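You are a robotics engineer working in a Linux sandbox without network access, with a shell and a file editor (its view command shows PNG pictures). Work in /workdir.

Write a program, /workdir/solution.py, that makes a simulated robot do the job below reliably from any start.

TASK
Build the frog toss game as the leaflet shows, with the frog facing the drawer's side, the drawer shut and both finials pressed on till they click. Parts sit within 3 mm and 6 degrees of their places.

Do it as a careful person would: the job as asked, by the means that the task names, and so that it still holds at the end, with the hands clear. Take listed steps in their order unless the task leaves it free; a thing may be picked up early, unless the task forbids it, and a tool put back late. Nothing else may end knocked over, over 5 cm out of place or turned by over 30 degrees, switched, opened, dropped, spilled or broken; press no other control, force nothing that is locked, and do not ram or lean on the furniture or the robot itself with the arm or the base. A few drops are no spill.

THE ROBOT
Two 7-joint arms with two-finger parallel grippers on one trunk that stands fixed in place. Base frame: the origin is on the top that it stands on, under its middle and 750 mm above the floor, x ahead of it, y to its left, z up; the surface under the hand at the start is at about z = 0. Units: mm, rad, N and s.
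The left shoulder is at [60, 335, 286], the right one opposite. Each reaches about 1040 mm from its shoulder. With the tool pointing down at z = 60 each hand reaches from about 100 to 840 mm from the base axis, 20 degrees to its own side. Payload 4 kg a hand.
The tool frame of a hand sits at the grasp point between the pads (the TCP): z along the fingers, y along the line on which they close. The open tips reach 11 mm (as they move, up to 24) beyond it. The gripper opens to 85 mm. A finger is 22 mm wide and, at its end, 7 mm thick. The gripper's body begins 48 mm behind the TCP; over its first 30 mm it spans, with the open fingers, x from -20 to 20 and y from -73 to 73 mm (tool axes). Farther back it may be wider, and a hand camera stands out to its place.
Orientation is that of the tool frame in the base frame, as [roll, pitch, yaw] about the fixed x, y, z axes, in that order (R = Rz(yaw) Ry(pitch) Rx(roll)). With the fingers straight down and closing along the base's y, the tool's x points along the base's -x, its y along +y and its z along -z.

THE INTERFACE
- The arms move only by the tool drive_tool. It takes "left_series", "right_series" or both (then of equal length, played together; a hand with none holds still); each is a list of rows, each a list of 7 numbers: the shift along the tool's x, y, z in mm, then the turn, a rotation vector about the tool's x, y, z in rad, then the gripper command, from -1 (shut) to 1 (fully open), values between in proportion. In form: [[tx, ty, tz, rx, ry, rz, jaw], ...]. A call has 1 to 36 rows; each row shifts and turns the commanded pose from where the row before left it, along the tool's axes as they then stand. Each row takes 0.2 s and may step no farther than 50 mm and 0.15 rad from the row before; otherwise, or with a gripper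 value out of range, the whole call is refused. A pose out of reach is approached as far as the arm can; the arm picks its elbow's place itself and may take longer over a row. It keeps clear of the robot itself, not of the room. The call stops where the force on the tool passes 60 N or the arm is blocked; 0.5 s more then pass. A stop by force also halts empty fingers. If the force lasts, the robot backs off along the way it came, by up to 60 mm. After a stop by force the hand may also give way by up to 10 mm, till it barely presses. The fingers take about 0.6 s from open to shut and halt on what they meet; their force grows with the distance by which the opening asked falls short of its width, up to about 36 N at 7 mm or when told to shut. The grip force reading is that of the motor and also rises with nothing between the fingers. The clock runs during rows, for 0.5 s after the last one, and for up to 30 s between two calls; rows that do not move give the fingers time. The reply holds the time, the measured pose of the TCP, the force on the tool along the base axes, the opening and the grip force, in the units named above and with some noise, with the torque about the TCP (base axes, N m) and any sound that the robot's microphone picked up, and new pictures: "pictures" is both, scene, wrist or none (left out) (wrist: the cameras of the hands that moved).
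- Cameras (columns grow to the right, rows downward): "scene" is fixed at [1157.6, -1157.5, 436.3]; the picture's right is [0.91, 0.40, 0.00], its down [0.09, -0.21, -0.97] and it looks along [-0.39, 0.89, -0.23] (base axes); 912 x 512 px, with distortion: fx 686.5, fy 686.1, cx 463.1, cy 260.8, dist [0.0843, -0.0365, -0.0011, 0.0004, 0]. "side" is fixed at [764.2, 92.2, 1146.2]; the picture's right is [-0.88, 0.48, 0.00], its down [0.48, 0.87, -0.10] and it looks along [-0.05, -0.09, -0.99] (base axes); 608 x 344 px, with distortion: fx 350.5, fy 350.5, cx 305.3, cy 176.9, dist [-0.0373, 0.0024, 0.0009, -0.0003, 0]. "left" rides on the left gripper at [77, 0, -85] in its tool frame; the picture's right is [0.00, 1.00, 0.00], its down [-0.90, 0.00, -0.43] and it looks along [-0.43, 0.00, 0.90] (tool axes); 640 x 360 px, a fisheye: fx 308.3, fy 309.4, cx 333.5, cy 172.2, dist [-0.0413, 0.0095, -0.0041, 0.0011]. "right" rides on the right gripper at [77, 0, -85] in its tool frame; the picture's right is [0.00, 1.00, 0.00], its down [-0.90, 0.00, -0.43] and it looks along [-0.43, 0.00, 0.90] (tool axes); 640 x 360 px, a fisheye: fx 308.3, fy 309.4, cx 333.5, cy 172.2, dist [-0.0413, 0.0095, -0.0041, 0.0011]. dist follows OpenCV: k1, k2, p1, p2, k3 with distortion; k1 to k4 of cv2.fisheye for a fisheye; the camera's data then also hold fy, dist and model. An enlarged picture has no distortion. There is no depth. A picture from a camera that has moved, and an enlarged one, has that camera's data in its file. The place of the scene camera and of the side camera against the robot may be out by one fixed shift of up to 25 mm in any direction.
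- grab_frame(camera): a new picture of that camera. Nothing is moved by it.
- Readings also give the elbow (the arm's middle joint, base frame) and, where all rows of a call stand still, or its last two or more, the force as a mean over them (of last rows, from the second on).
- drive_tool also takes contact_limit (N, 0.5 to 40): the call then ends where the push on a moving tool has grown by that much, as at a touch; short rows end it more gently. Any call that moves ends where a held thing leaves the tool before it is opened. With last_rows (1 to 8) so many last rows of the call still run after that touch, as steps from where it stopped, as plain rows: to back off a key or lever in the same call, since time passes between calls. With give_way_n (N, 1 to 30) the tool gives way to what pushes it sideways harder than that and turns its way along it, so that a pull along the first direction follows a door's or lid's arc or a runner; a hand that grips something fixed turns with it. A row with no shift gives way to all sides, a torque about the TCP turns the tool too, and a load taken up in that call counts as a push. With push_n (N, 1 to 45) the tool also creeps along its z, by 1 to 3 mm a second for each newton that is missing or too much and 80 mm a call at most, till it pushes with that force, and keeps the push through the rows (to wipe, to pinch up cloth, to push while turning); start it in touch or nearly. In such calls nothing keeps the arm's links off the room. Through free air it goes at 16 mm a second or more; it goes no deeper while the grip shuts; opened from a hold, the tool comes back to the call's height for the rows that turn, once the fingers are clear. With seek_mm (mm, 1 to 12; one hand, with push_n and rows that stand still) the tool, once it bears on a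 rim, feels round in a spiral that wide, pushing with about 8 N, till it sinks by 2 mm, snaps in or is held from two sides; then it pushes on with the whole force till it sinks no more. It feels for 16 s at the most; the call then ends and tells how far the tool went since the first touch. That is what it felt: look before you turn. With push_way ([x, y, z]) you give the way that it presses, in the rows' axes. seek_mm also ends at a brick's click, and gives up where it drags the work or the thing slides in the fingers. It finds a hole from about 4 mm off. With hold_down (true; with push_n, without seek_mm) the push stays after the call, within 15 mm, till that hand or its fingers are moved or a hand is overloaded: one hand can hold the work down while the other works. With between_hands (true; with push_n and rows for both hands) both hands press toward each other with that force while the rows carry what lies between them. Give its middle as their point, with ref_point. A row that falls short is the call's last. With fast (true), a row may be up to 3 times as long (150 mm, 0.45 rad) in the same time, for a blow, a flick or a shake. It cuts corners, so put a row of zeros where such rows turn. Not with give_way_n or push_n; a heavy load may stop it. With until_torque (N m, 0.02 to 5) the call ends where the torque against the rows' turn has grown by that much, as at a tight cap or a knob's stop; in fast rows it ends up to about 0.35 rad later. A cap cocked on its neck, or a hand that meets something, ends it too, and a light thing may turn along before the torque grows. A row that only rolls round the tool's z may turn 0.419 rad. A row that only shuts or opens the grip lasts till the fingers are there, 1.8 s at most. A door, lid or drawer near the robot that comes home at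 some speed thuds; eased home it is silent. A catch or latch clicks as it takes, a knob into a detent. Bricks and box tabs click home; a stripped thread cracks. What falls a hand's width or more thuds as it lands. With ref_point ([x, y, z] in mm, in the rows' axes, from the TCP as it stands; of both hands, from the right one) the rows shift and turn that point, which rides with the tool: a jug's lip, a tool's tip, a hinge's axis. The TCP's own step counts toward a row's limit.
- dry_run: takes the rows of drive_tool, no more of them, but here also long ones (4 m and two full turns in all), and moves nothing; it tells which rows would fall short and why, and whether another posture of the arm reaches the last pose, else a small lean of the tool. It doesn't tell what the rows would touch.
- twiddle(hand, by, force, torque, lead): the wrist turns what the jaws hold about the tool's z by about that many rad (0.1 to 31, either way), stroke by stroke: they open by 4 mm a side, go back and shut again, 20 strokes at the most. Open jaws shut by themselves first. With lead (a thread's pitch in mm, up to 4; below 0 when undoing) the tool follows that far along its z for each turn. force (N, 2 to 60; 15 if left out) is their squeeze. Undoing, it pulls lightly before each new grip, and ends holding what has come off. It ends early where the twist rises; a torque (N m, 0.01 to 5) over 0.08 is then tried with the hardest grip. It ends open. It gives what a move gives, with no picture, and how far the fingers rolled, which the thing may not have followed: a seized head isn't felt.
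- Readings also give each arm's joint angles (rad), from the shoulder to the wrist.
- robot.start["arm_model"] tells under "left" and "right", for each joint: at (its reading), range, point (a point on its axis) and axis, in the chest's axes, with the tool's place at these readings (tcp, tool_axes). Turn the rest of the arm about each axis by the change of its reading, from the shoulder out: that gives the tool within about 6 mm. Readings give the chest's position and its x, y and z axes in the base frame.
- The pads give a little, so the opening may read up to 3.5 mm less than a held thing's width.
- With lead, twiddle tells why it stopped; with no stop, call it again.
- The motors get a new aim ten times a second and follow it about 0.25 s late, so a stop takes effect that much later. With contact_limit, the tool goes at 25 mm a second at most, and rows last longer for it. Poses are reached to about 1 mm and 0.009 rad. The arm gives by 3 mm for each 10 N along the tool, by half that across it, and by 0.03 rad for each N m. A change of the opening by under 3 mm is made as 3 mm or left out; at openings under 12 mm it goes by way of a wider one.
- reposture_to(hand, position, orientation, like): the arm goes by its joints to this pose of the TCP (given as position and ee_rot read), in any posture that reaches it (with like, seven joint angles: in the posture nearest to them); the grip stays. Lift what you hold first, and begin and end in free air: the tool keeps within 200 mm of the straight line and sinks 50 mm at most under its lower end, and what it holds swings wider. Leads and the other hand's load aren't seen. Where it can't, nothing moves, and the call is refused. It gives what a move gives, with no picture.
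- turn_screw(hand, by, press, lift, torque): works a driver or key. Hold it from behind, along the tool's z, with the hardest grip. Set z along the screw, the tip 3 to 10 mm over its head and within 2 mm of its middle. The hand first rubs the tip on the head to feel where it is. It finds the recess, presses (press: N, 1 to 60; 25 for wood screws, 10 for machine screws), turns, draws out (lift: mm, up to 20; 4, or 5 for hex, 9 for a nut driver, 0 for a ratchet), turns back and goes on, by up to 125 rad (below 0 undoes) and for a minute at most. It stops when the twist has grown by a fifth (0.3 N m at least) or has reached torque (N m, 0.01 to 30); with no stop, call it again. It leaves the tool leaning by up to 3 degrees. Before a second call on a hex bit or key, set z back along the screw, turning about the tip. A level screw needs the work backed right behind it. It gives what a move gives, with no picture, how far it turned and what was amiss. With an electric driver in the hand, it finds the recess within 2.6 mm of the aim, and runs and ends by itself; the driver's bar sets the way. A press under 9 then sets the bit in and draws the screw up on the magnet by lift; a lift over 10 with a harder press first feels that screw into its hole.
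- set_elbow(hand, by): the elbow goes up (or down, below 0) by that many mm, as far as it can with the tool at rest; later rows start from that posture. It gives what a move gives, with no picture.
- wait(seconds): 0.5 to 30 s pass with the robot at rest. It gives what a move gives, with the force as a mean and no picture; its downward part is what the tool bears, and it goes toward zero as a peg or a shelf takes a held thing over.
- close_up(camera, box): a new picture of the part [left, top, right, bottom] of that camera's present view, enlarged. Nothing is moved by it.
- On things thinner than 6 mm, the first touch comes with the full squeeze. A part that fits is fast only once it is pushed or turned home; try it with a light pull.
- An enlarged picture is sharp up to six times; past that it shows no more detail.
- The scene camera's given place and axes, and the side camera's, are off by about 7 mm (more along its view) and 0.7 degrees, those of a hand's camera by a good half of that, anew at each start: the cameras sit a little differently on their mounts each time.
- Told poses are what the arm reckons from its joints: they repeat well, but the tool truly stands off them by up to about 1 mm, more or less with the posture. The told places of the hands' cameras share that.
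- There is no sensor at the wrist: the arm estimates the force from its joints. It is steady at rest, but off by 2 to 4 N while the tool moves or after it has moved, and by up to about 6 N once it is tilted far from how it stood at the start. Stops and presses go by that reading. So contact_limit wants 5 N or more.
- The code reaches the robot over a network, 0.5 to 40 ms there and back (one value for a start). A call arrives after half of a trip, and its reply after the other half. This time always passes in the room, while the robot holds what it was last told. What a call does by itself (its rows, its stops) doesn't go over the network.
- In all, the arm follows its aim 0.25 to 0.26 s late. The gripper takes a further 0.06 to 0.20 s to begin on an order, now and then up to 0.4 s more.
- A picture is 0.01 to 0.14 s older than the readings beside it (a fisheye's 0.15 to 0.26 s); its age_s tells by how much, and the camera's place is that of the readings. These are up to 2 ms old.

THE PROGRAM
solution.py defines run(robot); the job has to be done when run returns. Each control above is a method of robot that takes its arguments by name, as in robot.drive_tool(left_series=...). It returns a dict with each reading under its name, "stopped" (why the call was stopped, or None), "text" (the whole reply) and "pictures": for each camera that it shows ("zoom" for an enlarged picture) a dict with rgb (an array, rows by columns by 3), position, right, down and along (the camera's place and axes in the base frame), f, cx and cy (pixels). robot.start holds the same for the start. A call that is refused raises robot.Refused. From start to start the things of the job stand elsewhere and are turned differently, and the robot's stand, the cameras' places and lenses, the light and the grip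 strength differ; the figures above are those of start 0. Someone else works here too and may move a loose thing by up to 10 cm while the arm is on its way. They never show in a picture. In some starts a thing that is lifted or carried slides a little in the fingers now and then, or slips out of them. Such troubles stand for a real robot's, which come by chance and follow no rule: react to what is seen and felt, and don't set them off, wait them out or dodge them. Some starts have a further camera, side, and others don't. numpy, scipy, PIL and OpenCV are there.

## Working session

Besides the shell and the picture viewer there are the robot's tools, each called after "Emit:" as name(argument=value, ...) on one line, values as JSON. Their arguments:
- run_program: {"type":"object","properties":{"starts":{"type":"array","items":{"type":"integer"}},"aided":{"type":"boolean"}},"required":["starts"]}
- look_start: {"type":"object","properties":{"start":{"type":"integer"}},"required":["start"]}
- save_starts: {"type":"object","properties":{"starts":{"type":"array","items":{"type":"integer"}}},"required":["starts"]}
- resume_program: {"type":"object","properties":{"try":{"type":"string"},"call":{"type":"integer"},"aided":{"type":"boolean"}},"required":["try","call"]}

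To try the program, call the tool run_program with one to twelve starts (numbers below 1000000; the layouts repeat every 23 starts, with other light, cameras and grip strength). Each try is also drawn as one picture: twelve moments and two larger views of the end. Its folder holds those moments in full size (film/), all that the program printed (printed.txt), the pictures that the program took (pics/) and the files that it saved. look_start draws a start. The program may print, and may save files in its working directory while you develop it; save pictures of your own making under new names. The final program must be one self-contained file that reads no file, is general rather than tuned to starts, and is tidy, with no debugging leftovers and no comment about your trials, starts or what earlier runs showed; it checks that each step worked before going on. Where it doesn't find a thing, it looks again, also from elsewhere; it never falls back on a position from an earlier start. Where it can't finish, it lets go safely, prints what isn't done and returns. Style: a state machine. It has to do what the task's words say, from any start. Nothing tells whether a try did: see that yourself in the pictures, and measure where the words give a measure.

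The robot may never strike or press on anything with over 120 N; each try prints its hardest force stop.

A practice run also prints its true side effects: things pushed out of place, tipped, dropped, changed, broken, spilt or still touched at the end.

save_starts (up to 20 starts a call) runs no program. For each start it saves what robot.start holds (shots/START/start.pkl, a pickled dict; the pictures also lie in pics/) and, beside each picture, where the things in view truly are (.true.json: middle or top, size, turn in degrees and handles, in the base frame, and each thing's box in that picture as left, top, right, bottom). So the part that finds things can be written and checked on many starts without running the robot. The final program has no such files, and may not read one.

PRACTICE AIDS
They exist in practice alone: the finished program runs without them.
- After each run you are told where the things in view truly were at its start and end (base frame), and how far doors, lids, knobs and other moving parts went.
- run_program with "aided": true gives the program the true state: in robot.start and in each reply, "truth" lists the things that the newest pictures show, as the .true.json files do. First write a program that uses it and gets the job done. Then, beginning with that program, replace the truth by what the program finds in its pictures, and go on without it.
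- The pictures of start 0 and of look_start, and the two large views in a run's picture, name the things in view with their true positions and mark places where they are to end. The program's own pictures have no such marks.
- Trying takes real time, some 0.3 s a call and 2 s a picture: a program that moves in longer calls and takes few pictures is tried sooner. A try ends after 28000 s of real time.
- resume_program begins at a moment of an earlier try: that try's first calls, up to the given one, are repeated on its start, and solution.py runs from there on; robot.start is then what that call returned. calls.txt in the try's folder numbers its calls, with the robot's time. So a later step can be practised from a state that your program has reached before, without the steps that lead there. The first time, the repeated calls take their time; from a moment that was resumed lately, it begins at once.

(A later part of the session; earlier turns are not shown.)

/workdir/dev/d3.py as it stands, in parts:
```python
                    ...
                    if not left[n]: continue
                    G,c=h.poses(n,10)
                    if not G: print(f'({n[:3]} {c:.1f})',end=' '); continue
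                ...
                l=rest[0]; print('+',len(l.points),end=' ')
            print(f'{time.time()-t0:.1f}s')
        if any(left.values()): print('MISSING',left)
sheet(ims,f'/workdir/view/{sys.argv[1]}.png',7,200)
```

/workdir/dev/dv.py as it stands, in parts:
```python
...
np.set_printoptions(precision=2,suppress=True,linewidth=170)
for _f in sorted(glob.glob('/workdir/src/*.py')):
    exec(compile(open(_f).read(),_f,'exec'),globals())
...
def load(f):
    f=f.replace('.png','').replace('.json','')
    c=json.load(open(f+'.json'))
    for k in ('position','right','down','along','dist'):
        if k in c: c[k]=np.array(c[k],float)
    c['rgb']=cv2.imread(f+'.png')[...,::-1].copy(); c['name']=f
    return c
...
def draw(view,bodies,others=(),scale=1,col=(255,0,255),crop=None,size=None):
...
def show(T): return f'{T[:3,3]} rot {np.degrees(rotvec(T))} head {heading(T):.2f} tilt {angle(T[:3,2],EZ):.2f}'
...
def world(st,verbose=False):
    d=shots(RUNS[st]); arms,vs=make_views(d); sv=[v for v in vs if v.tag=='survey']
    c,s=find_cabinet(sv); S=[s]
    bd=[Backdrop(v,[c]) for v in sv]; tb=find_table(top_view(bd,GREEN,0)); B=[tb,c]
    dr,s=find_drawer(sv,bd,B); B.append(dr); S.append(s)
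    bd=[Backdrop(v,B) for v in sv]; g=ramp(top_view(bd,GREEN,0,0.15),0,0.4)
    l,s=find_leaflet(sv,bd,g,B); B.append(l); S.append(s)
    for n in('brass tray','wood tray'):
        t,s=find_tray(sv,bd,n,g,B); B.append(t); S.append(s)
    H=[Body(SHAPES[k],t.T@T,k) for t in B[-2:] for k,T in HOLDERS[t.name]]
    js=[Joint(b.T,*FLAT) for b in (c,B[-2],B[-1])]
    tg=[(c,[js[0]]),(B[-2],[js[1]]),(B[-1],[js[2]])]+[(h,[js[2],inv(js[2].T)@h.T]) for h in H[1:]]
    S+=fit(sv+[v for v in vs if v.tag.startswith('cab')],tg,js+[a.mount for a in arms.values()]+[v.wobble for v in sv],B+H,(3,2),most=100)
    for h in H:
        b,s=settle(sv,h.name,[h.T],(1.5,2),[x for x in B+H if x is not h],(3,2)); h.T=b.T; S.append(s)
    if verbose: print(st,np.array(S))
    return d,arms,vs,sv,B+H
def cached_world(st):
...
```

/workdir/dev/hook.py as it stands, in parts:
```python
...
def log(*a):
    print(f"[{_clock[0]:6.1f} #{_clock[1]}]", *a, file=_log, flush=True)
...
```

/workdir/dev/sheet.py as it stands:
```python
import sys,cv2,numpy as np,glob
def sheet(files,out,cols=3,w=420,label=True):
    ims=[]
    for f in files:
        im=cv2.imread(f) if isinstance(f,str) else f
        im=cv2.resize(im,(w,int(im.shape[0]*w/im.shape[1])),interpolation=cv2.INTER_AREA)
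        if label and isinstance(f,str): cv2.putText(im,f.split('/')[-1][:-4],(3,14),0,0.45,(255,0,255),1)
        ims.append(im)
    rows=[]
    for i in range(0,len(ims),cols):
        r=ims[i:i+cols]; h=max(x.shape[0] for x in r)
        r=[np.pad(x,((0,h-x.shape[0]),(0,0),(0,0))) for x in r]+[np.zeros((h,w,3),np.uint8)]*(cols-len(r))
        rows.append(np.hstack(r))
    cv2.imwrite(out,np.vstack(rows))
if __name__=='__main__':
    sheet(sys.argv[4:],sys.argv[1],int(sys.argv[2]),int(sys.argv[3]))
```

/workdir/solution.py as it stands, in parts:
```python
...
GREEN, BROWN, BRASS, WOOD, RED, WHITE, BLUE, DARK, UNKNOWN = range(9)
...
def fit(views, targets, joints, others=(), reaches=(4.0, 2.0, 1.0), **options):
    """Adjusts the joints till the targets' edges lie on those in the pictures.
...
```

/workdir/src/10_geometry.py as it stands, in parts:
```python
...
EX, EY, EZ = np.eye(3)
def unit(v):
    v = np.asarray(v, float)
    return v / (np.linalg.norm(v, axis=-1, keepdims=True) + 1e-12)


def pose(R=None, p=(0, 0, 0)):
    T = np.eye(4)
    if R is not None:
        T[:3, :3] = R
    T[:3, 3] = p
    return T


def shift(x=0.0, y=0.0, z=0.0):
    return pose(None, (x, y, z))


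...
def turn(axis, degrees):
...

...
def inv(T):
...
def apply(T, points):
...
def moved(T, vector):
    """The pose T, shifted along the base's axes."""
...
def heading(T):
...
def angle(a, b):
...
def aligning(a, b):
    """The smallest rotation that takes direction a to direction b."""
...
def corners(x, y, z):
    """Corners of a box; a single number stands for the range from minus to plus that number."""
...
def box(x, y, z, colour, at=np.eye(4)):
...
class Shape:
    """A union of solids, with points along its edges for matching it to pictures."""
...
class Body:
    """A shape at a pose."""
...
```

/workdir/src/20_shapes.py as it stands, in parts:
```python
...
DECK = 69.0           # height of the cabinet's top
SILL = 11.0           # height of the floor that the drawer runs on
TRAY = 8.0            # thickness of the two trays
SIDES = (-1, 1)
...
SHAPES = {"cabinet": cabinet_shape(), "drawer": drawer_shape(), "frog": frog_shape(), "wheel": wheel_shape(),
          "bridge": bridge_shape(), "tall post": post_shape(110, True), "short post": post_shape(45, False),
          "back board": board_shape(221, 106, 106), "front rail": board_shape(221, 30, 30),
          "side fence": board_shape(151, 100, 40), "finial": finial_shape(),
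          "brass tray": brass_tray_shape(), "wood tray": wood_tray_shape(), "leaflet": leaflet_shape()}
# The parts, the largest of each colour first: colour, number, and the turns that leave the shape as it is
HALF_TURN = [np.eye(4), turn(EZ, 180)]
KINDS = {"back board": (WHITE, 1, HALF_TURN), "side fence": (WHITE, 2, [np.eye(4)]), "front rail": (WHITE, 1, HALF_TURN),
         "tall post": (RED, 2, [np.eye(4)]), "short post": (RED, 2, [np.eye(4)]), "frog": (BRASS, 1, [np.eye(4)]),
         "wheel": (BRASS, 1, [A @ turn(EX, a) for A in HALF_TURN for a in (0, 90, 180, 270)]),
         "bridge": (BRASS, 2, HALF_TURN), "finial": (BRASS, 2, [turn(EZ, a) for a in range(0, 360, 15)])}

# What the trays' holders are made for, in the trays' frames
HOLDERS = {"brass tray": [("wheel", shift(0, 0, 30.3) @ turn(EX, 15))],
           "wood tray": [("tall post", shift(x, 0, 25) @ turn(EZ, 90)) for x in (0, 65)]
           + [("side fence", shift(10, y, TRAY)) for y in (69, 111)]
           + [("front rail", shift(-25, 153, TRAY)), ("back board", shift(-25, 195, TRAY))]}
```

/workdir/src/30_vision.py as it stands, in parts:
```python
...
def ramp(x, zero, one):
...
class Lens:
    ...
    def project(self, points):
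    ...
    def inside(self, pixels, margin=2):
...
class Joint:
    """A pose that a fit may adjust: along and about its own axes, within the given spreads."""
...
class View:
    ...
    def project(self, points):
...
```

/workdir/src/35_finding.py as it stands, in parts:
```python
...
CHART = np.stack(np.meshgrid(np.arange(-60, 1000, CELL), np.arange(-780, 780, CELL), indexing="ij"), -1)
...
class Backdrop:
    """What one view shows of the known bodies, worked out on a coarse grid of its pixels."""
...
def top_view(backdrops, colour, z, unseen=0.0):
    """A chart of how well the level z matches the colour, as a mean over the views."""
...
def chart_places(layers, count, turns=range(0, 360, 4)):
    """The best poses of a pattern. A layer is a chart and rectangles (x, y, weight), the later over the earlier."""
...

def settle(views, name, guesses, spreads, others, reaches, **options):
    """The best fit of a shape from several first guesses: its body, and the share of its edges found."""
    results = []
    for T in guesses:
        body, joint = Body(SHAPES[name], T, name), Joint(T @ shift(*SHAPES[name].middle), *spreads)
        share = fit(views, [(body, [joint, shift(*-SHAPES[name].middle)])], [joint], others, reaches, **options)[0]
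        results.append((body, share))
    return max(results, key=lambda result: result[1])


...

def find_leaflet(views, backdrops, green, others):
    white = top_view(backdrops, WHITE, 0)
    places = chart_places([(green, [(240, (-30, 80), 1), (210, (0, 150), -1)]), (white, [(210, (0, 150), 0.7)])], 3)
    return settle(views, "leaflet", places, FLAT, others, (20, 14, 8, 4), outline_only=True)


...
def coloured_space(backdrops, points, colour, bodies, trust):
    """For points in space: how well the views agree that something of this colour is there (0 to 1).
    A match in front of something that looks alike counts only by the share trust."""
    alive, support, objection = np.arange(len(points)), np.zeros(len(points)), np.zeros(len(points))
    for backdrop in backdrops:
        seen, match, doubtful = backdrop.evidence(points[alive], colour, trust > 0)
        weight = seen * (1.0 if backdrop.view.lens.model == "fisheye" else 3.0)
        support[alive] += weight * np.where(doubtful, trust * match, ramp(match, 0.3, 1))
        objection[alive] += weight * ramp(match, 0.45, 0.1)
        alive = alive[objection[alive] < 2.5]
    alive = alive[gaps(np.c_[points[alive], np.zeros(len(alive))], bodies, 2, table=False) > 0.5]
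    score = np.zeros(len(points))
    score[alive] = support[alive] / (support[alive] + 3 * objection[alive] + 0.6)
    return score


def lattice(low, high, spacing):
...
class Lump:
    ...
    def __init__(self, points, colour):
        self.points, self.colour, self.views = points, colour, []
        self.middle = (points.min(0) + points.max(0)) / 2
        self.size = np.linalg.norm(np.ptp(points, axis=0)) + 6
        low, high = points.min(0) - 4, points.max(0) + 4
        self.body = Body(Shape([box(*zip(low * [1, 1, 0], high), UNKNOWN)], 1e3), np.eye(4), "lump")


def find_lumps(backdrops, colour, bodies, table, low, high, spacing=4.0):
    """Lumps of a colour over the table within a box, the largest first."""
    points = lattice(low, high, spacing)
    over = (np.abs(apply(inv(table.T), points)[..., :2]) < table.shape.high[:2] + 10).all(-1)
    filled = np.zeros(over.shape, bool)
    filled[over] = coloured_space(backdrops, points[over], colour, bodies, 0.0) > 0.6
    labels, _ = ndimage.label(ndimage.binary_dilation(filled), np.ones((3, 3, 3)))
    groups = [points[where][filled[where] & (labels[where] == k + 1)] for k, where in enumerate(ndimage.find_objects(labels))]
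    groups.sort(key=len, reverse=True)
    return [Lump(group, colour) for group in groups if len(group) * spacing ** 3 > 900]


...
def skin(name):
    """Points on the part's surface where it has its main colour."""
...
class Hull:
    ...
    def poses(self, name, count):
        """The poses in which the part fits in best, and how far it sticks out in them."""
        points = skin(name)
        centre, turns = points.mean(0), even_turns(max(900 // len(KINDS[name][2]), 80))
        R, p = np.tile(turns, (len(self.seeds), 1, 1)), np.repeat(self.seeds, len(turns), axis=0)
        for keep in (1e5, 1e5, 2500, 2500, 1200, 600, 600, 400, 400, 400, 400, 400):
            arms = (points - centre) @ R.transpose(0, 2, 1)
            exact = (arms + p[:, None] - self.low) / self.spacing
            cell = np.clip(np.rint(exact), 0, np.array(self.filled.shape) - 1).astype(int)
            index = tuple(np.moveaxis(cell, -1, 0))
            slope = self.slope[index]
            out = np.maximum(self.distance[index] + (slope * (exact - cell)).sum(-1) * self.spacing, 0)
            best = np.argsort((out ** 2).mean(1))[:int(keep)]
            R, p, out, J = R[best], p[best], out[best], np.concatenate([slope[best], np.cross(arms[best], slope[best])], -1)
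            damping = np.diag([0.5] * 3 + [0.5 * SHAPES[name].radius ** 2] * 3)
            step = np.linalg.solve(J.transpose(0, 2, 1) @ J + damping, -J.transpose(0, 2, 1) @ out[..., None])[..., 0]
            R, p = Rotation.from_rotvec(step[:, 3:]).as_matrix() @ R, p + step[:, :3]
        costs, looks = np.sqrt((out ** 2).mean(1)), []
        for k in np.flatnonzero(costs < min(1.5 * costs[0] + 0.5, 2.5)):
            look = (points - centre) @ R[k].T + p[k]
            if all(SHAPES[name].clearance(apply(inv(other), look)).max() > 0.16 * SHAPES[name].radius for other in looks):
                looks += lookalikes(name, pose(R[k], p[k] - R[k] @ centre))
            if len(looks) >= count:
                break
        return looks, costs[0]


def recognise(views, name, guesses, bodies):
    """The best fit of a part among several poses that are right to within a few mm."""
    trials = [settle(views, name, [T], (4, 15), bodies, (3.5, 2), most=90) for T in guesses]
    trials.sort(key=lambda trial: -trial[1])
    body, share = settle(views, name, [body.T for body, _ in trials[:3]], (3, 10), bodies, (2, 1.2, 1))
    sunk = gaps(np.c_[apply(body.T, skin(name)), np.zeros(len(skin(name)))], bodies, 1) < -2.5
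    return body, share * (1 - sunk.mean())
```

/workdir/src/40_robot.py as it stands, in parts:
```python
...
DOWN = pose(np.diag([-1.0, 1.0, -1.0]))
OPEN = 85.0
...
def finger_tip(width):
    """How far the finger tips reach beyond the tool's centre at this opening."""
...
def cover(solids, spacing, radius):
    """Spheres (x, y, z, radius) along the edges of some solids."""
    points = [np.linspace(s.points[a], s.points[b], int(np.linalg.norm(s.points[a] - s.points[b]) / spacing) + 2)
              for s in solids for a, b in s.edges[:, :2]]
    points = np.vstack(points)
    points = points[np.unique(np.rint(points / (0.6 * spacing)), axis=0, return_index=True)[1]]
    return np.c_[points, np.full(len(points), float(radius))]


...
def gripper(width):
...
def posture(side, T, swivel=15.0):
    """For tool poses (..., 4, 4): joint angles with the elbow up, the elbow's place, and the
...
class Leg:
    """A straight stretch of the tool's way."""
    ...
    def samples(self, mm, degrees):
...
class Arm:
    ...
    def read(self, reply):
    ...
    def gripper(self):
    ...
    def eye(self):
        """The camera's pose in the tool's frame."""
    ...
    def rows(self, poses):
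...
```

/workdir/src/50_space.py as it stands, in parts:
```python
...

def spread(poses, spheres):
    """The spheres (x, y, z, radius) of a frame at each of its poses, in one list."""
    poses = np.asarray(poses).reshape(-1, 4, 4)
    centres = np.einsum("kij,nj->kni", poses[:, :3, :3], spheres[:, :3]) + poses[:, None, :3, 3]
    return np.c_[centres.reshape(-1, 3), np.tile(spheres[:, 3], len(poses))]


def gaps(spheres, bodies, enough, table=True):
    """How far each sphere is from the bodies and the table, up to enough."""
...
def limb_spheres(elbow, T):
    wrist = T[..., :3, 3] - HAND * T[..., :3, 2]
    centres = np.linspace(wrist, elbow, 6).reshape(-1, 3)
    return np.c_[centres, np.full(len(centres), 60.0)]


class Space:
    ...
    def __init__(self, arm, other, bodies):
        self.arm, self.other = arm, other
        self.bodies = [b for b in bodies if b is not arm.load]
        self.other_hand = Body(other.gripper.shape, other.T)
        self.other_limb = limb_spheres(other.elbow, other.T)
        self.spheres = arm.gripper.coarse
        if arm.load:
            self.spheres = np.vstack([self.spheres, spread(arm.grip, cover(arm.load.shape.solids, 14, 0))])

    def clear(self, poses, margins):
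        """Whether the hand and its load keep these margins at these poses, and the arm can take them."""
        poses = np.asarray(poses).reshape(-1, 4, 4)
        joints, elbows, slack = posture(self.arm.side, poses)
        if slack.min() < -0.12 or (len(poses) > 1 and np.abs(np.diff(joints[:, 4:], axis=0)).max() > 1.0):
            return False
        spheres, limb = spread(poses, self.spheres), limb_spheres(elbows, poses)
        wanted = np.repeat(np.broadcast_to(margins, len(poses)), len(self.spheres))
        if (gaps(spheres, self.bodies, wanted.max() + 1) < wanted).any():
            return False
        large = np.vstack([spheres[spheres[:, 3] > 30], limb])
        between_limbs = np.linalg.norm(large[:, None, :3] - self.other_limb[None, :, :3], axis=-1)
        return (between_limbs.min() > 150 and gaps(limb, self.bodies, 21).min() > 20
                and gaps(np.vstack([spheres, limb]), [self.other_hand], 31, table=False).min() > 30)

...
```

```bash
cd /workdir && python3 - <<'E'
p='src/35_finding.py'; s=open(p).read()
s=s.replace('''        body, joint = Body(SHAPES[name], T, name), Joint(T @ shift(*SHAPES[name].middle), *spreads)
        share = fit(views, [(body, [joint, shift(*-SHAPES[name].middle)])], [joint], others, reaches, **options)[0]
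''','''        body = Body(SHAPES[name], T, name)
        chain = loose(T, body.middle, *spreads)
        share = fit(views, [(body, chain)], chain[:1], others, reaches, **options)[0]
''')
s=s.replace('''def settle(''','''def loose(T, pivot, spread_mm, spread_degrees):
    """A chain for the pose T that may shift along the outer frame's axes and turn about the pivot."""
    return [Joint(shift(*pivot), spread_mm, spread_degrees), moved(T, -np.asarray(pivot))]


def settle(''')
s=s.replace('''    sunk = gaps(np.c_[apply(body.T, skin(name)), np.zeros(len(skin(name)))], bodies, 1) < -2.5
    return body, share * (1 - sunk.mean())
''','''    outside = apply(body.T, skin(name)[skin(name)[:, 2] >= 0])
    return body, share * np.mean(gaps(spheres_at(outside), bodies, 1) > -2.5)
''')
s=s.replace("gaps(np.c_[points[alive], np.zeros(len(alive))], bodies","gaps(spheres_at(points[alive]), bodies")
s=s.replace('''def find_leaflet(''','''def within(table, points, margin):
    """Whether points lie over the table, at least this far from its edge."""
    return (np.abs((points[..., :2] - table.T[:2, 3]) @ table.T[:2, :2]) < table.shape.high[:2] - margin).all(-1)


def bare_table(backdrops, table):
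    """A chart that is low where something covers the table."""
    return np.where(within(table, CHART, 6), ramp(top_view(backdrops, GREEN, 0, 0.15), 0, 0.4), np.float32(0.7))


def find_leaflet(''')
s=s.replace("over = (np.abs(apply(inv(table.T), points)[..., :2]) < table.shape.high[:2] + 10).all(-1)","over = within(table, points, -10)")
s=s.replace("        return looks, costs[0]\n","        return looks\n").replace("fits in best, and how far it sticks out in them.","fits in best.")
s=s.replace("self.points, self.colour, self.views = points, colour, []","self.points, self.colour, self.views, self.sights = points, colour, [], []")
open(p,'w').write(s)

p='src/20_shapes.py'; s=open(p).read()
s=s[:s.index("# What the trays' holders")]+'''# What the trays' holders are made for, in the trays' frames
HOLDERS = {"brass tray": [("wheel", shift(0, 0, 30.3) @ turn(EX, 15)), ("frog", shift(50, -65, 20.5))]
           + [("bridge", shift(x, -65, 20)) for x in (-35, -115)] + [("finial", shift(x, 0, TRAY)) for x in (-80, -135)],
           "wood tray": [("tall post", shift(x, 0, 25) @ turn(EZ, 90)) for x in (0, 65)]
           + [("short post", shift(x, 0, 25) @ turn(EZ, 90)) for x in (-125, -65)]
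           + [("side fence", shift(10, y, TRAY)) for y in (69, 111)]
           + [("front rail", shift(-25, 153, TRAY)), ("back board", shift(-25, 195, TRAY))]}
SMALL_PARTS = ("short post", "frog", "bridge", "finial")


class Step:
    """One part's place in the cabinet's frame, how deep it goes in, and which way."""

    def __init__(self, name, place, depth, way=-EZ):
        self.name, self.place, self.depth, self.way = name, place, depth, way
        self.part, self.setbacks = None, 0


def leaflet_steps():
    steps = [Step("drawer", shift(0, -95, SILL), 152, EY), Step("frog", shift(0, 36, DECK), 10),
             Step("wheel", shift(0, -40, 88), 11)]
    steps += [Step("bridge", shift(64 * s, -36, DECK), 9) for s in SIDES]
    steps += [Step(name, shift(x, y, DECK) @ turn(EZ, degrees), 15) for name, x, y, degrees in (
        ("tall post", -116, 81, -90), ("tall post", 116, 81, 180), ("short post", -116, -81, 0), ("short post", 116, -81, 90))]
    steps += [Step("back board", shift(0, 81, DECK), 110), Step("front rail", shift(0, -81, DECK), 45)]
    steps += [Step("side fence", shift(116 * s, 0, DECK) @ turn(EZ, -90), 110) for s in SIDES]
    return steps + [Step("finial", shift(116 * s, 81, DECK + 110), 8) for s in SIDES]
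'''
s=s.replace('''KINDS = {"back board": (WHITE, 1, HALF_TURN), "side fence": (WHITE, 2, [np.eye(4)]), "front rail": (WHITE, 1, HALF_TURN),
         "tall post": (RED, 2, [np.eye(4)]), "short post": (RED, 2, [np.eye(4)]), "frog": (BRASS, 1, [np.eye(4)]),''','''KINDS = {"drawer": (WOOD, 1, NO_TURN), "back board": (WHITE, 1, NO_TURN), "side fence": (WHITE, 2, NO_TURN),
         "front rail": (WHITE, 1, HALF_TURN), "tall post": (RED, 2, NO_TURN), "short post": (RED, 2, NO_TURN),
         "frog": (BRASS, 1, NO_TURN),''').replace("HALF_TURN = [np.eye(4), turn(EZ, 180)]","NO_TURN, HALF_TURN = [np.eye(4)], [np.eye(4), turn(EZ, 180)]")
open(p,'w').write(s)

p='src/50_space.py'; s=open(p).read()
s=s.replace('''def spread(''','''def spheres_at(points, radius=0.0):
    return np.c_[points, np.full(len(points), float(radius))]


def spread(''')
s=s.replace('''    centres = np.linspace(wrist, elbow, 6).reshape(-1, 3)
    return np.c_[centres, np.full(len(centres), 60.0)]
''','''    return spheres_at(np.linspace(wrist, elbow, 6).reshape(-1, 3), 60)
''')
s=s.replace('''        self.other_hand = Body(other.gripper.shape, other.T)
        self.other_limb = limb_spheres(other.elbow, other.T)
''','''        self.other_hand = [Body(other.gripper.shape, other.T)] + ([other.load] if other.load else [])
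        self.other_limb = limb_spheres(other.elbow, other.T)
''').replace("self.arm, self.other = arm, other","self.arm = arm").replace("[self.other_hand]","self.other_hand")
open(p,'w').write(s)
p='src/40_robot.py'; s=open(p).read()
s=s.replace("    return np.c_[points, np.full(len(points), float(radius))]\n","    return spheres_at(points, radius)\n")
open(p,'w').write(s)
E
cat > src/60_grasps.py <<'E'


# --------------------------------------------------------------------------------------
# Grasps, and plans that take a part to its place or to a better rest on the table
# --------------------------------------------------------------------------------------

STANDOFF = 70.0       # the hand comes in straight from this far
MOST_LEAN = 58.0      # degrees between the fingers and straight down


def pinches(name):
    """Where the fingers may take a part: point, line of closing, width, how far the tips may reach
    past the point, and a cost."""
    if name == "drawer":
        return [((0, y, 24), EX, 70, (10,), cost) for y, cost in ((28, 0), (40, 1))]
    if name == "frog":
        return [((0, -12, 30), EX, 34, (9, 5), 0), ((0, 9, 9), EX, 46, (7.5, 3), 0.6), ((0, 0, -5), EX, 24, (3, 6), 4),
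                ((0, 0, -5), EY, 16, (3, 6), 4)] + [((15 * s, 0, 1.5), EY, 52, (4, 10), 3) for s in SIDES]
    if name == "wheel":
        return [(turn(EX, a)[:3, 2] * 10, turn(EX, a)[:3, 1], 3, (5,), 0) for a in (0, 90, 180, 270)]
    if name == "bridge":
        arch = [((22 * np.sin(a), 0, 12 + 22 * np.cos(a)), EY, 12, (12, 7), abs(a)) for a in (0, -0.8, 0.8, -1.6, 1.6)]
        return arch + [((0, 0, 7), EX, 51, (6, 3.5), 1.5)]
    if name == "finial":
        return [((0, 0, 13.5), turn(EZ, a)[:3, 0], 24, (8, 5.5), 0) for a in range(0, 180, 15)]
    if "post" in name:
        heights = ((98, 0), (78, 1), (55, 2)) if name == "tall post" else ((33, 0), (23, 0.5))
        return [((0, 0, z), axis, 22, (16, 10, 5.5), cost) for axis in (EX, EY) for z, cost in heights]
    top = (lambda x: 70 - 0.397 * x) if name == "side fence" else (lambda x: SHAPES[name].high[2])
    return [((x, 0, top(x) - 8), EY, 6, (12, 7), abs(x) / 40) for x in (0, -30, 30, -62, 62, -80, 80)
            if abs(x) < SHAPES[name].high[0] - 25]


class Grasps:
    """All the grasps of one kind of part: tool poses in the part's frame, widths, pinched points and costs."""

    def __init__(self, name):
        self.shape, rows = SHAPES[name], []
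        for point, axis, width, bites, cost in pinches(name):
            first = -EZ if abs(axis[2]) < 0.5 else -unit(point)
            for degrees, sign, (k, bite), aside in itertools.product(range(0, 360, 10), SIDES, enumerate(bites), (0, -4, 4)):
                z, y = turn(axis, degrees)[:3, :3] @ first, sign * axis
                x = np.cross(y, z)
                tool = pose(np.c_[x, y, z], point - z * (finger_tip(width) - bite) + x * aside)
                rows.append((tool, width, point, cost + 0.5 * k + abs(aside) / 6))
        self.tools, self.widths, self.points, self.costs = (np.array(column) for column in zip(*rows))
        self.fits = functools.lru_cache(maxsize=None)(self.fits)

    def fits(self, k):
        """Whether the open hand gets there without touching the part."""
        spheres = spread(backed(self.tools[k], (0, 8, 16, 30)), gripper(self.widths[k] + 8).fine)
        return gaps(spheres, [Body(self.shape, np.eye(4))], 3, table=False).min() > 1.8


grasps_of = functools.lru_cache(maxsize=None)(Grasps)


def backed(T, distances):
    return np.array([T @ shift(z=-d) for d in distances])


def awkwardness(side, tools):
    """A cost for each tool pose; infinite where the arm can't take it."""
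    cost = np.full(len(tools), np.inf)
    lean = np.degrees(np.arccos(np.clip(-tools[:, 2, 2], -1, 1)))
    near = np.flatnonzero(lean < MOST_LEAN)
    joints, _, slack = posture(side, tools[near])
    slack = np.minimum(slack, posture(side, tools[near] @ shift(z=-STANDOFF))[2])
    cost[near] = np.where(slack > 0.03, (lean[near] / 28) ** 2 + 2 * np.maximum(np.abs(joints[:, 6]) - 1.8, 0)
                          + 5 * np.maximum(0.3 - slack, 0) + np.maximum(-side * tools[near, 1, 3] - 120, 0) / 40, np.inf)
    return cost


def room(side, tool, width, bodies, came_from=None):
    """How the hand fits at a pose and on its way in: the opening to use, and a cost that is infinite if it doesn't."""
    poses = backed(tool, np.r_[7:40:8, 50, STANDOFF])
    if came_from is not None:
        poses = np.concatenate([poses, [moved(tool, came_from * share) for share in np.linspace(0.1, 1, 8)]])
    if gaps(limb_spheres(posture(side, tool)[1], tool), bodies, 21).min() > 20:
        for extra, margin, cost in ((16, 3.5, 0), (9, 2.5, 0.8), (8, 1.0, 2)):
            opening = int(np.clip(width + extra, 14, OPEN))
            hands = np.vstack([gripper(opening).fine, gripper(width).fine[::3]])
            if all(gaps(spread(some, hands), bodies, margin + 1).min() > margin for some in (tool, poses)):
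                return opening, cost
    return None, np.inf


class Plan:
    """A part, the arm and grasp that take it, and the pose that it is to get."""

    def __init__(self, arm, part, tool, width, point, opening, target, release, final):
        self.arm, self.part, self.tool, self.width, self.point = arm, part, tool, width, point
        self.opening, self.target, self.release, self.final = opening, target, release, final


def best_plan(arms, parts, targets, bodies, came_from, final, barred=()):
    """The cheapest way to take one of the parts to one of the targets (pose, cost), or None."""
    options = []
    for arm, part in itertools.product(arms, parts):
        grasps = grasps_of(part.name)
        taking = grasps.costs + awkwardness(arm.side, part.T @ grasps.tools)
        for side, T in barred:
            near = np.linalg.norm((part.T @ grasps.tools - T)[:, :3] * [60, 60, 60, 1], axis=(1, 2)) < 25
            taking += 2.0 * near * (side == arm.side)
        usable = np.flatnonzero(np.isfinite(taking))
        for target, extra in targets:
            costs = taking[usable] + extra + 1.2 * awkwardness(arm.side, target @ grasps.tools[usable])
            options += [(costs[i], arm, part, usable[i], target) for i in np.flatnonzero(np.isfinite(costs))]
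    options.sort(key=lambda option: option[0])

    @functools.lru_cache(maxsize=None)
    def room_to_take(arm, part, k):
        grasps, others = grasps_of(part.name), [b for b in bodies if b is not part]
        return room(arm.side, part.T @ grasps.tools[k], grasps.widths[k], others, 40 * EZ) if grasps.fits(k) else (0, np.inf)

    best, least, tried = None, np.inf, 0
    for cost, arm, part, k, target in options:
        if cost >= least or tried > 400:
            break
        opening, taking = room_to_take(arm, part, k)
        if cost + taking < least:
            grasps, others, tried = grasps_of(part.name), [b for b in bodies if b is not part], tried + 1
            release, placing = room(arm.side, target @ grasps.tools[k], grasps.widths[k], others, came_from)
            if cost + taking + placing < least:
                least = cost + taking + placing
                best = Plan(arm, part, grasps.tools[k], grasps.widths[k], grasps.points[k], opening, target, release, final)
    log("plan", best and (best.arm.name, best.part.name, best.point, best.width, best.opening, best.release, "lean", round(angle((best.part.T @ best.tool)[:3, 2], -EZ)), round(angle((best.target @ best.tool)[:3, 2], -EZ))), round(least, 2), len(options), tried)  # dev
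    return best


# For each kind, the directions in its own frame that point up when it rests on the table, and a cost
RESTS = {"frog": [((0, 0.41, 0.91), 0), ((0, -0.41, 0.91), 0), ((0.57, 0, 0.82), 1), ((-0.57, 0, 0.82), 1),
                  ((0, 0.96, 0.26), 6)],
         "bridge": [(EZ, 0), (EY, 9), (-EY, 9)],
         "finial": [(EZ, 0)] + [(turn(EZ, a)[:3, :3] @ (0.99, 0, 0.11), 6) for a in range(0, 360, 30)],
         "short post": [(EZ, 0)] + [(s * axis, 6) for axis in (EX, EY) for s in SIDES],
         "tall post": [(s * axis, 0) for axis in (EX, EY) for s in SIDES]}


def resting(name, up, spot, degrees):
    """The pose of a part that rests at a spot of the table."""
    shape, T = SHAPES[name], turn(EZ, degrees) @ aligning(up, EZ)
    middle = apply(T, shape.middle)
    return moved(T, (spot[0] - middle[0], spot[1] - middle[1], -apply(T, shape.vertices)[:, 2].min()))


def free_spots(table, bodies, near, count):
    """Spots of bare table within reach, those with much room and near a given point first."""
    spots = lattice((280, -620, 5), (760, 621, 6), 20.0).reshape(-1, 3)
    spots = spots[within(table, spots, 60)]
    free = np.min([gaps(spheres_at(spots + z * EZ), bodies, 130, table=False) + z / 2 for z in (0, 30, 60)], axis=0)
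    from_base = np.hypot(spots[:, 0] - 60, np.abs(spots[:, 1]) - 330)
    cost = np.linalg.norm(spots - near, axis=1) / 8 - free + np.maximum(np.abs(from_base - 480) - 70, 0) / 2
    chosen = []
    for k in np.argsort(cost):
        if free[k] > 45 and len(chosen) < count and all(np.linalg.norm(spots[k] - spot) > 120 for spot in chosen):
            chosen.append(spots[k])
    return chosen


def rest_targets(part, spots):
    return [(resting(part.name, up, spot, degrees), cost + k) for up, cost in RESTS.get(part.name, ())
            for k, spot in enumerate(spots) for degrees in range(0, 360, 45)]


CORRIDOR = Shape([box(112, (-292, -95), (SILL - 1, 120), UNKNOWN)], 1e3)   # where the drawer goes in
CABINET_GRASP = shift(0, 1, 79.5) @ DOWN                                   # through the frog's and the wheel's holes


def cabinet_places(cabinet, table, bodies):
    """Places with room for building and for the drawer's way in, the best first, each with the things in the way."""
    grid = lattice((380, -200, -180), (640, 201, 180), 10.0).reshape(-1, 3) * (1, 1, 1.0)
    grid = np.vstack([(*cabinet.T[:2, 3], heading(cabinet.T)), grid])
    c, s = np.cos(np.radians(grid[:, 2])), np.sin(np.radians(grid[:, 2]))
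    swing = np.abs((grid[:, 2] - heading(cabinet.T) + 180) % 360 - 180)
    cost = (np.linalg.norm(grid[:, :2] - cabinet.T[:2, 3], axis=1) / 10 + swing / 12 + np.abs(grid[:, 1]) / 10
            + np.maximum(np.abs(grid[:, 0] - 470) - 40, 0) / 4 + 12)
    cost[0] -= 12
    for x, y in corners(130, 95, 0)[::2, :2]:
        cost[~within(table, grid[:, :2] + np.c_[c * x - s * y, s * x + c * y], 15)] = np.inf
    in_the_way = {}
    for body in bodies:
        marks = apply(body.T, cover(body.shape.solids, 16, 0)[:, :3])
        marks = marks[np.unique(np.c_[np.rint(marks[:, :2] / 8), marks[:, 2] > TRAY + 1.5], axis=0, return_index=True)[1]]
        marks, live = marks[marks[:, 2] < 150], np.flatnonzero(np.isfinite(cost))
        offset = (marks[None, :, :2] - grid[live, None, :2]).astype(np.float32)
        x = np.abs(offset[..., 0] * c[live, None] + offset[..., 1] * s[live, None])
        y = offset[..., 1] * c[live, None] - offset[..., 0] * s[live, None]
        gap = np.maximum(x - 130, np.abs(y) - 95)
        lane = np.maximum(x - 105, np.abs(y + 190) - 95)[:, marks[:, 2] > TRAY + 1.5].min(1, initial=99)
        near = np.minimum(gap.min(1), 99 if body.name == "drawer" else lane)
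        cost[live] += np.maximum(30 - near, 0) / 5 + np.maximum(70 - gap[:, marks[:, 2] > 100].min(1, initial=99), 0) / 8
        in_the_way[body] = set(live[near < 10])
        cost[live[near < 10]] += 60 if body.name in SMALL_PARTS else np.inf
    return [(shift(*grid[k, :2]) @ turn(EZ, grid[k, 2]), [b for b in bodies if k in in_the_way[b]])
            for k in np.argsort(cost)[:300] if np.isfinite(cost[k])]


def cabinet_plan(arms, cabinet, place, bodies):
    """A plan to shift the cabinet, and the poses that it passes, as low as its way allows; or None."""
    outline, start = cover(cabinet.shape.solids[:3], 10, 0), cabinet.T
    tools = [(arm, CABINET_GRASP @ flip) for arm in arms for flip in HALF_TURN]
    vias = [place[:3, 3], start[:3, 3]] + list(lattice((440, -80, 0), (660, 81, 1), 70.0).reshape(-1, 3))
    for height, via in itertools.product((16, 42, 68, 160), [None] + vias):
        stops = [start, place] if via is None else [start, pose(start[:3, :3], via), pose(place[:3, :3], via), place]
        stops = [moved(T, (height - T[2, 3]) * EZ) for T in stops]
        way = np.concatenate([Leg(A, B).samples(10, 4) for A, B in zip(stops, stops[1:])])
        reach = min(gaps(spread(T, outline), bodies, 9, table=False).min() for T in (stops[0], stops[-1]))
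        if reach > 2 and all(gaps(spread(some, outline), bodies, 9, table=False).min() > min(6, reach - 0.5)
                             for some in (way[::5], way)):
            costs = [awkwardness(arm.side, way @ tool).max() for arm, tool in tools]
            if np.isfinite(min(costs)):
                arm, tool = tools[int(np.argmin(costs))]
                return Plan(arm, cabinet, tool, 53, np.array([0, 1, 62.0]), 57, place, 57, False), stops
    return None
E
cd dev; python3 - <<'E'
s=open('dv.py').read()
s=s.replace("for _f in sorted(","def log(*a): print('   LOG',*a)\nfor _f in sorted(",1)
s=s.replace("g=ramp(top_view(bd,GREEN,0,0.15),0,0.4)","g=bare_table(bd,tb)").replace("for k,T in HOLDERS[t.name]]","for k,T in HOLDERS[t.name] if k not in SMALL_PARTS]")
open('dv.py','w').write(s)
s=open('d3.py').read()
s=s.replace("G,c=h.poses(n,10)","G,c=h.poses(n,10),0; G+=[t.T@T for t in B if t.name in HOLDERS for k,T in HOLDERS[t.name] if k==n and np.linalg.norm(apply(t.T@T,SHAPES[n].middle)-l.middle)<25]")
s=s.replace("        if any(left.values()): print('MISSING',left)","        if any(left.values()): print('MISSING',left)\n    pickle.dump([(b.name,b.T) for b in B if b.name in SMALL_PARTS],open(f'/workdir/view/p{st}.pkl','wb'))")
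open('d3.py','w').write(s)
E
rm ../view/w8.pkl; python3 d3.py a 1 3 6 8 9 > /tmp/o1 & python3 d3.py b 15 17 18 19 20 >/tmp/o2; wait; cat /tmp/o1 /tmp/o2 | grep -E "^8 \[|MISS|s0\.7|Error|line" | cut -c1-200
cat > p1.py <<'E'
from dv import *
for st in map(int,sys.argv[1:]):
    d,arms,vs,sv,B=cached_world(st); B+=[Body(SHAPES[n],T,n) for n,T in pickle.load(open(f'/workdir/view/p{st}.pkl','rb'))]
    arms=list(arms.values()); table,cab=B[:2]; t0=time.time()
    P=cabinet_places(cab,table,B[2:]); t1=time.time()
    for k,(T,way) in enumerate(P):
        r=cabinet_plan(arms,cab,T,B[2:])
        if r: break
    print('==',st,cab.T[:2,3],round(heading(cab.T)),'->',T[:2,3],round(heading(T)),[b.name for b in way],k,r[0].arm.name,len(r[1]),r[1][0][2,3],f'{t1-t0:.1f} {time.time()-t1:.1f}')
    cab.T=T; loose_=[b for b in B if b.name in KINDS]
    for s in leaflet_steps():
      for rep in range(3):
        t0=time.time(); parts=[b for b in loose_ if b.name==s.name]
        if not parts: break
        way=cab.T[:3,:3]@s.way; goal=cab.T@s.place
        if s.name=='drawer': goal=moved(goal,-60*way)
        import io,contextlib; buf=io.StringIO()
        with contextlib.redirect_stdout(buf):
            p=best_plan(arms,parts,[(goal@S,0) for S in KINDS[s.name][2]],B[1:],-way*(min(s.depth,100)+10),True)
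            if not p: p=best_plan(arms,parts[:1],rest_targets(parts[0],free_spots(table,B[1:],parts[0].middle,3)),B[1:],30*EZ,False)
        if not p or not p.final or time.time()-t0>3 or angle(p.part.T[:3,2],EZ)>20 or st==1: print(f'  {s.name} t{angle((p.part if p else parts[0]).T[:3,2],EZ):.0f}',p and p.final,buf.getvalue().strip().split('\n')[-1][11:].replace('array','').replace('np.int64',''),f'{time.time()-t0:.1f}s')
        if not p: break
        p.part.T=cab.T@s.place if p.final else p.target
        if p.final: loose_.remove(p.part); break
E
python3 p1.py 1 3 6 8 9 > /tmp/o1 2>&1 & python3 p1.py 15 17 18 19 20 >/tmp/o2 2>&1; wait; cat /tmp/o1 /tmp/o2
```

```text
8 [0.8  0.79 0.29 0.75 0.51 0.8  0.77 0.68 0.86 0.85 0.   0.   0.77 0.89 0.67 0.84 0.84 0.   0.   0.89 0.9 ]
MISSING {'short post': 1}
9 195 52 3: fin c0.00 n10 s0.77 [e1.6 tilt 22/23 yaw -135/133] 0.8s
MISSING {'short post': 2}
19 300 86 3: bri c0.00 n1 s0.79 [e1.2 tilt 11/11 yaw 178/-2] 0.9s
== 1 [456.62 -10.21] 148 -> [460. -10.] -20 [] 0 right 2 42.0 0.6 0.2
  drawer t0 True right', 'drawer', ([ 0, 28, 24]), (70), 85, 85, 'lean', 0, 0) 2.48 82 3 0.2s
  frog t1 True right', 'frog', ([  0., -12.,  30.]), (34), 50, 50, 'lean', 10, 10) 2.07 613 1 0.2s
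  wheel t6 True right', 'wheel', ([ 0.,  0., 10.]), (3), 19, 19, 'lean', 6, 0) 0.05 276 1 0.1s
  bridge t0 True right', 'bridge', ([ 0.,  0., 34.]), (12), 28, 28, 'lean', 0, 0) 0.0 2442 1 0.2s
  bridge t1 True right', 'bridge', ([ 0.,  0., 34.]), (12), 28, 28, 'lean', 1, 0) 0.0 1252 1 0.1s
  tall post t0 True left', 'tall post', ([ 0,  0, 98]), (22), 38, 38, 'lean', 0, 0) 0.07 2112 1 0.3s
  tall post t0 True left', 'tall post', ([ 0,  0, 98]), (22), 38, 38, 'lean', 0, 0) 0.0 805 1 0.1s
  short post t0 True left', 'short post', ([ 0,  0, 33]), (22), 38, 38, 'lean', 0, 0) 0.0 664 1 0.2s
  short post t90 False  ('left', 'short post', ([ 0,  0, 33]), (22), 38, 38, 'lean', 10, 10) 8.21 5583 1 1.4s
  short post t90 False  ('left', 'short post', ([ 0,  0, 33]), (22), 38, 38, 'lean', 0, 0) 7.0 6131 1 0.3s
  short post t90 False  ('left', 'short post', ([ 0,  0, 33]), (22), 38, 38, 'lean', 0, 0) 7.0 2142 1 0.2s
  back board t0 True left', 'back board', ([ 0.,  0., 98.]), (6), 22, 22, 'lean', 0, 0) 0.0 202 1 0.2s
  front rail t2 True left', 'front rail', ([-62.,   0.,  22.]), (6), 22, 22, 'lean', 2, 0) 2.05 376 3 0.7s
  side fence t0 True left', 'side fence', ([ 0.,  0., 62.]), (6), 22, 22, 'lean', 0, 0) 0.0 260 1 0.1s
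  side fence t0 True left', 'side fence', ([ 0.,  0., 62.]), (6), 22, 22, 'lean', 0, 0) 0.0 152 1 0.1s
  finial t1 True right', 'finial', ([ 0. ,  0. , 13.5]), (24), 40, 40, 'lean', 1, 0) 0.0 36398 2 0.5s
  finial t1 True right', 'finial', ([ 0. ,  0. , 13.5]), (24), 40, 40, 'lean', 9, 10) 0.25 12201 1 0.1s
== 3 [596.67  55.9 ] -14 -> [490.  30.] -10 [] 0 left 2 15.999999999999998 0.4 0.0
  frog t35 True right', 'frog', ([  0., -12.,  30.]), (34), 50, 50, 'lean', 58, 50) 10.7 108 25 1.2s
  short post t1 False  ('left', 'short post', ([ 0,  0, 33]), (22), 31, 38, 'lean', 29, 30) 4.44 12899 4 5.3s
== 6 [553.22  12.16] 16 -> [510.   0.] -10 [] 0 left 2 16.0 0.6 0.0
  frog t35 False  ('right', 'frog', ([-15. ,   0. ,   1.5]), (52), 68, 68, 'lean', 5, 5) 4.07 2691 1 1.0s
  frog t35 True right', 'frog', ([  0., -12.,  30.]), (34), 50, 50, 'lean', 36, 10) 1.81 480 1 0.1s
  bridge t76 None  None inf 1243 146 2.0s
  finial t144 False  ('right', 'finial', ([ 0. ,  0. , 13.5]), (24), 32, 33, 'lean', 44, 16) 13.16 11633 67 3.1s
  finial t84 True right', 'finial', ([ 0. ,  0. , 13.5]), (24), 32, 40, 'lean', 34, 50) 7.77 1659 26 1.3s
== 8 [606.03  -8.24] -26 -> [510.   0.] -20 [] 0 left 2 16.0 0.6 0.0
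  frog t25 False  ('right', 'frog', ([  0., -12.,  30.]), (34), 50, 50, 'lean', 5, 6) 0.09 16016 1 0.7s
  frog t24 True right', 'frog', ([  0., -12.,  30.]), (34), 50, 50, 'lean', 14, 10) 0.95 390 1 0.1s
  short post t0 None  None inf 9830 0 6.7s
  short post t0 None  None inf 9830 0 5.2s
  back board t0 None  None inf 0 0 2.1s
  front rail t3 None  None inf 0 0 1.4s
  side fence t0 None  None inf 0 0 2.3s
  side fence t0 None  None inf 0 0 1.7s
  finial t179 None  None inf 3560 359 3.9s
  finial t179 None  None inf 3560 359 3.7s
== 9 [599.28  51.62] -13 -> [510.  50.] 100 [] 0 left 4 16.0 0.7 0.2
  frog t35 False  ('right', 'frog', ([15. ,  0. ,  1.5]), (52), 68, 68, 'lean', 5, 5) 4.07 5037 1 0.2s
  frog t35 True right', 'frog', ([  0., -12.,  30.]), (34), 50, 50, 'lean', 35, 0) 1.55 428 1 0.1s
  bridge t92 None  None inf 0 0 0.1s
  finial t22 True right', 'finial', ([ 0. ,  0. , 13.5]), (24), 40, 40, 'lean', 13, 30) 3.37 31681 55 8.5s
== 15 [431.12 -53.78] 15 -> [430. -30.] 130 [] 0 right 2 16.0 0.5 0.0
  wheel t14 None  None inf 0 0 0.1s
== 17 [495.76  55.46] -163 -> [500.  30.] 90 [] 0 left 2 16.0 0.8 0.0
  frog t35 False  ('right', 'frog', ([  0., -12.,  30.]), (34), 50, 50, 'lean', 44, 6) 2.85 10388 1 1.8s
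  frog t24 True right', 'frog', ([  0., -12.,  30.]), (34), 50, 50, 'lean', 4, 20) 0.69 428 1 0.1s
  short post t90 None  None inf 2231 0 1.0s
== 18 [564.75  11.29] 8 -> [510.   0.] -20 [] 0 left 2 16.0 0.9 0.0
  bridge t90 None  None inf 960 0 0.6s
  bridge t90 None  None inf 960 0 0.4s
== 19 [578.14  12.44] -96 -> [510.   0.] -20 [] 0 left 2 16.0 0.9 0.0
  frog t137 None  None inf 0 0 0.1s
  finial t84 True right', 'finial', ([ 0. ,  0. , 13.5]), (24), 32, 40, 'lean', 54, 30) 9.58 1230 31 1.7s
== 20 [484.78  50.85] 167 -> [500.  40.] 100 ['short post'] 0 left 2 42.0 0.7 0.1
  frog t76 False  ('right', 'frog', ([0., 9., 9.]), (46), 62, 62, 'lean', 16, 36) 4.1 7535 1 1.2s
  frog t24 True right', 'frog', ([  0., -12.,  30.]), (34), 50, 50, 'lean', 14, 10) 0.41 490 1 0.1s
  short post t90 None  None inf 5171 0 3.9s
```

```bash
cd /workdir/dev && cat > l2.py <<'E'
from dv import *
d,arms,vs,sv,B=cached_world(8); bd=[Backdrop(v,B[:3]) for v in sv]; g=bare_table(bd,B[0]); w=top_view(bd,WHITE,0)
print([show(T) for T in chart_places([(g, [(240, (-30, 80), 1), (210, (0, 150), -1)]), (w, [(210, (0, 150), 0.7)])], 3)], show(B[3].T))
ims=[cv2.cvtColor((x[::-1,::-1]*255).astype(np.uint8),8) for x in (g,w)]
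for st,n in((17,'short post'),(20,'short post'),(6,'bridge'),(9,'finial'),(3,'short post')):
    d,arms,vs,sv,B=cached_world(st); P=[Body(SHAPES[k],T,k) for k,T in pickle.load(open(f'/workdir/view/p{st}.pkl','rb')) if k==n]
    b=max(P,key=lambda b:angle(b.T[:3,2],EZ)); zs=[v for v in vs if v.lens.model!='fisheye' and not v.tag.startswith('cab') and v.lens.inside(v.project(b.middle),220)]
    ims+=[draw(v,[b],B) for v in zs[:2]]
sheet(ims,'/workdir/view/c.png',4,400)
d,arms,vs,sv,B=cached_world(15); w=[b for b in B if b.name=='wheel'][0]; print(show(w.T)); G=grasps_of('wheel'); print(np.isfinite(awkwardness(-1,w.T@G.tools)).sum())
E
python3 l2.py
```

```text
['[522. 432.   0.] rot [  -0.   -0. -172.] head -172.00 tilt 0.00', '[606. 444.   0.] rot [  -0.   -0. -172.] head -172.00 tilt 0.00', '[642. 198.   0.] rot [0. 0. 8.] head 8.00 tilt 0.00'] [649.5  198.66  -0.07] rot [ 0.01 -0.    9.07] head 9.07 tilt 0.01
[ 706.72 -175.81   30.26] rot [  5.12  16.5  134.57] head 135.49 tilt 13.54
52
```

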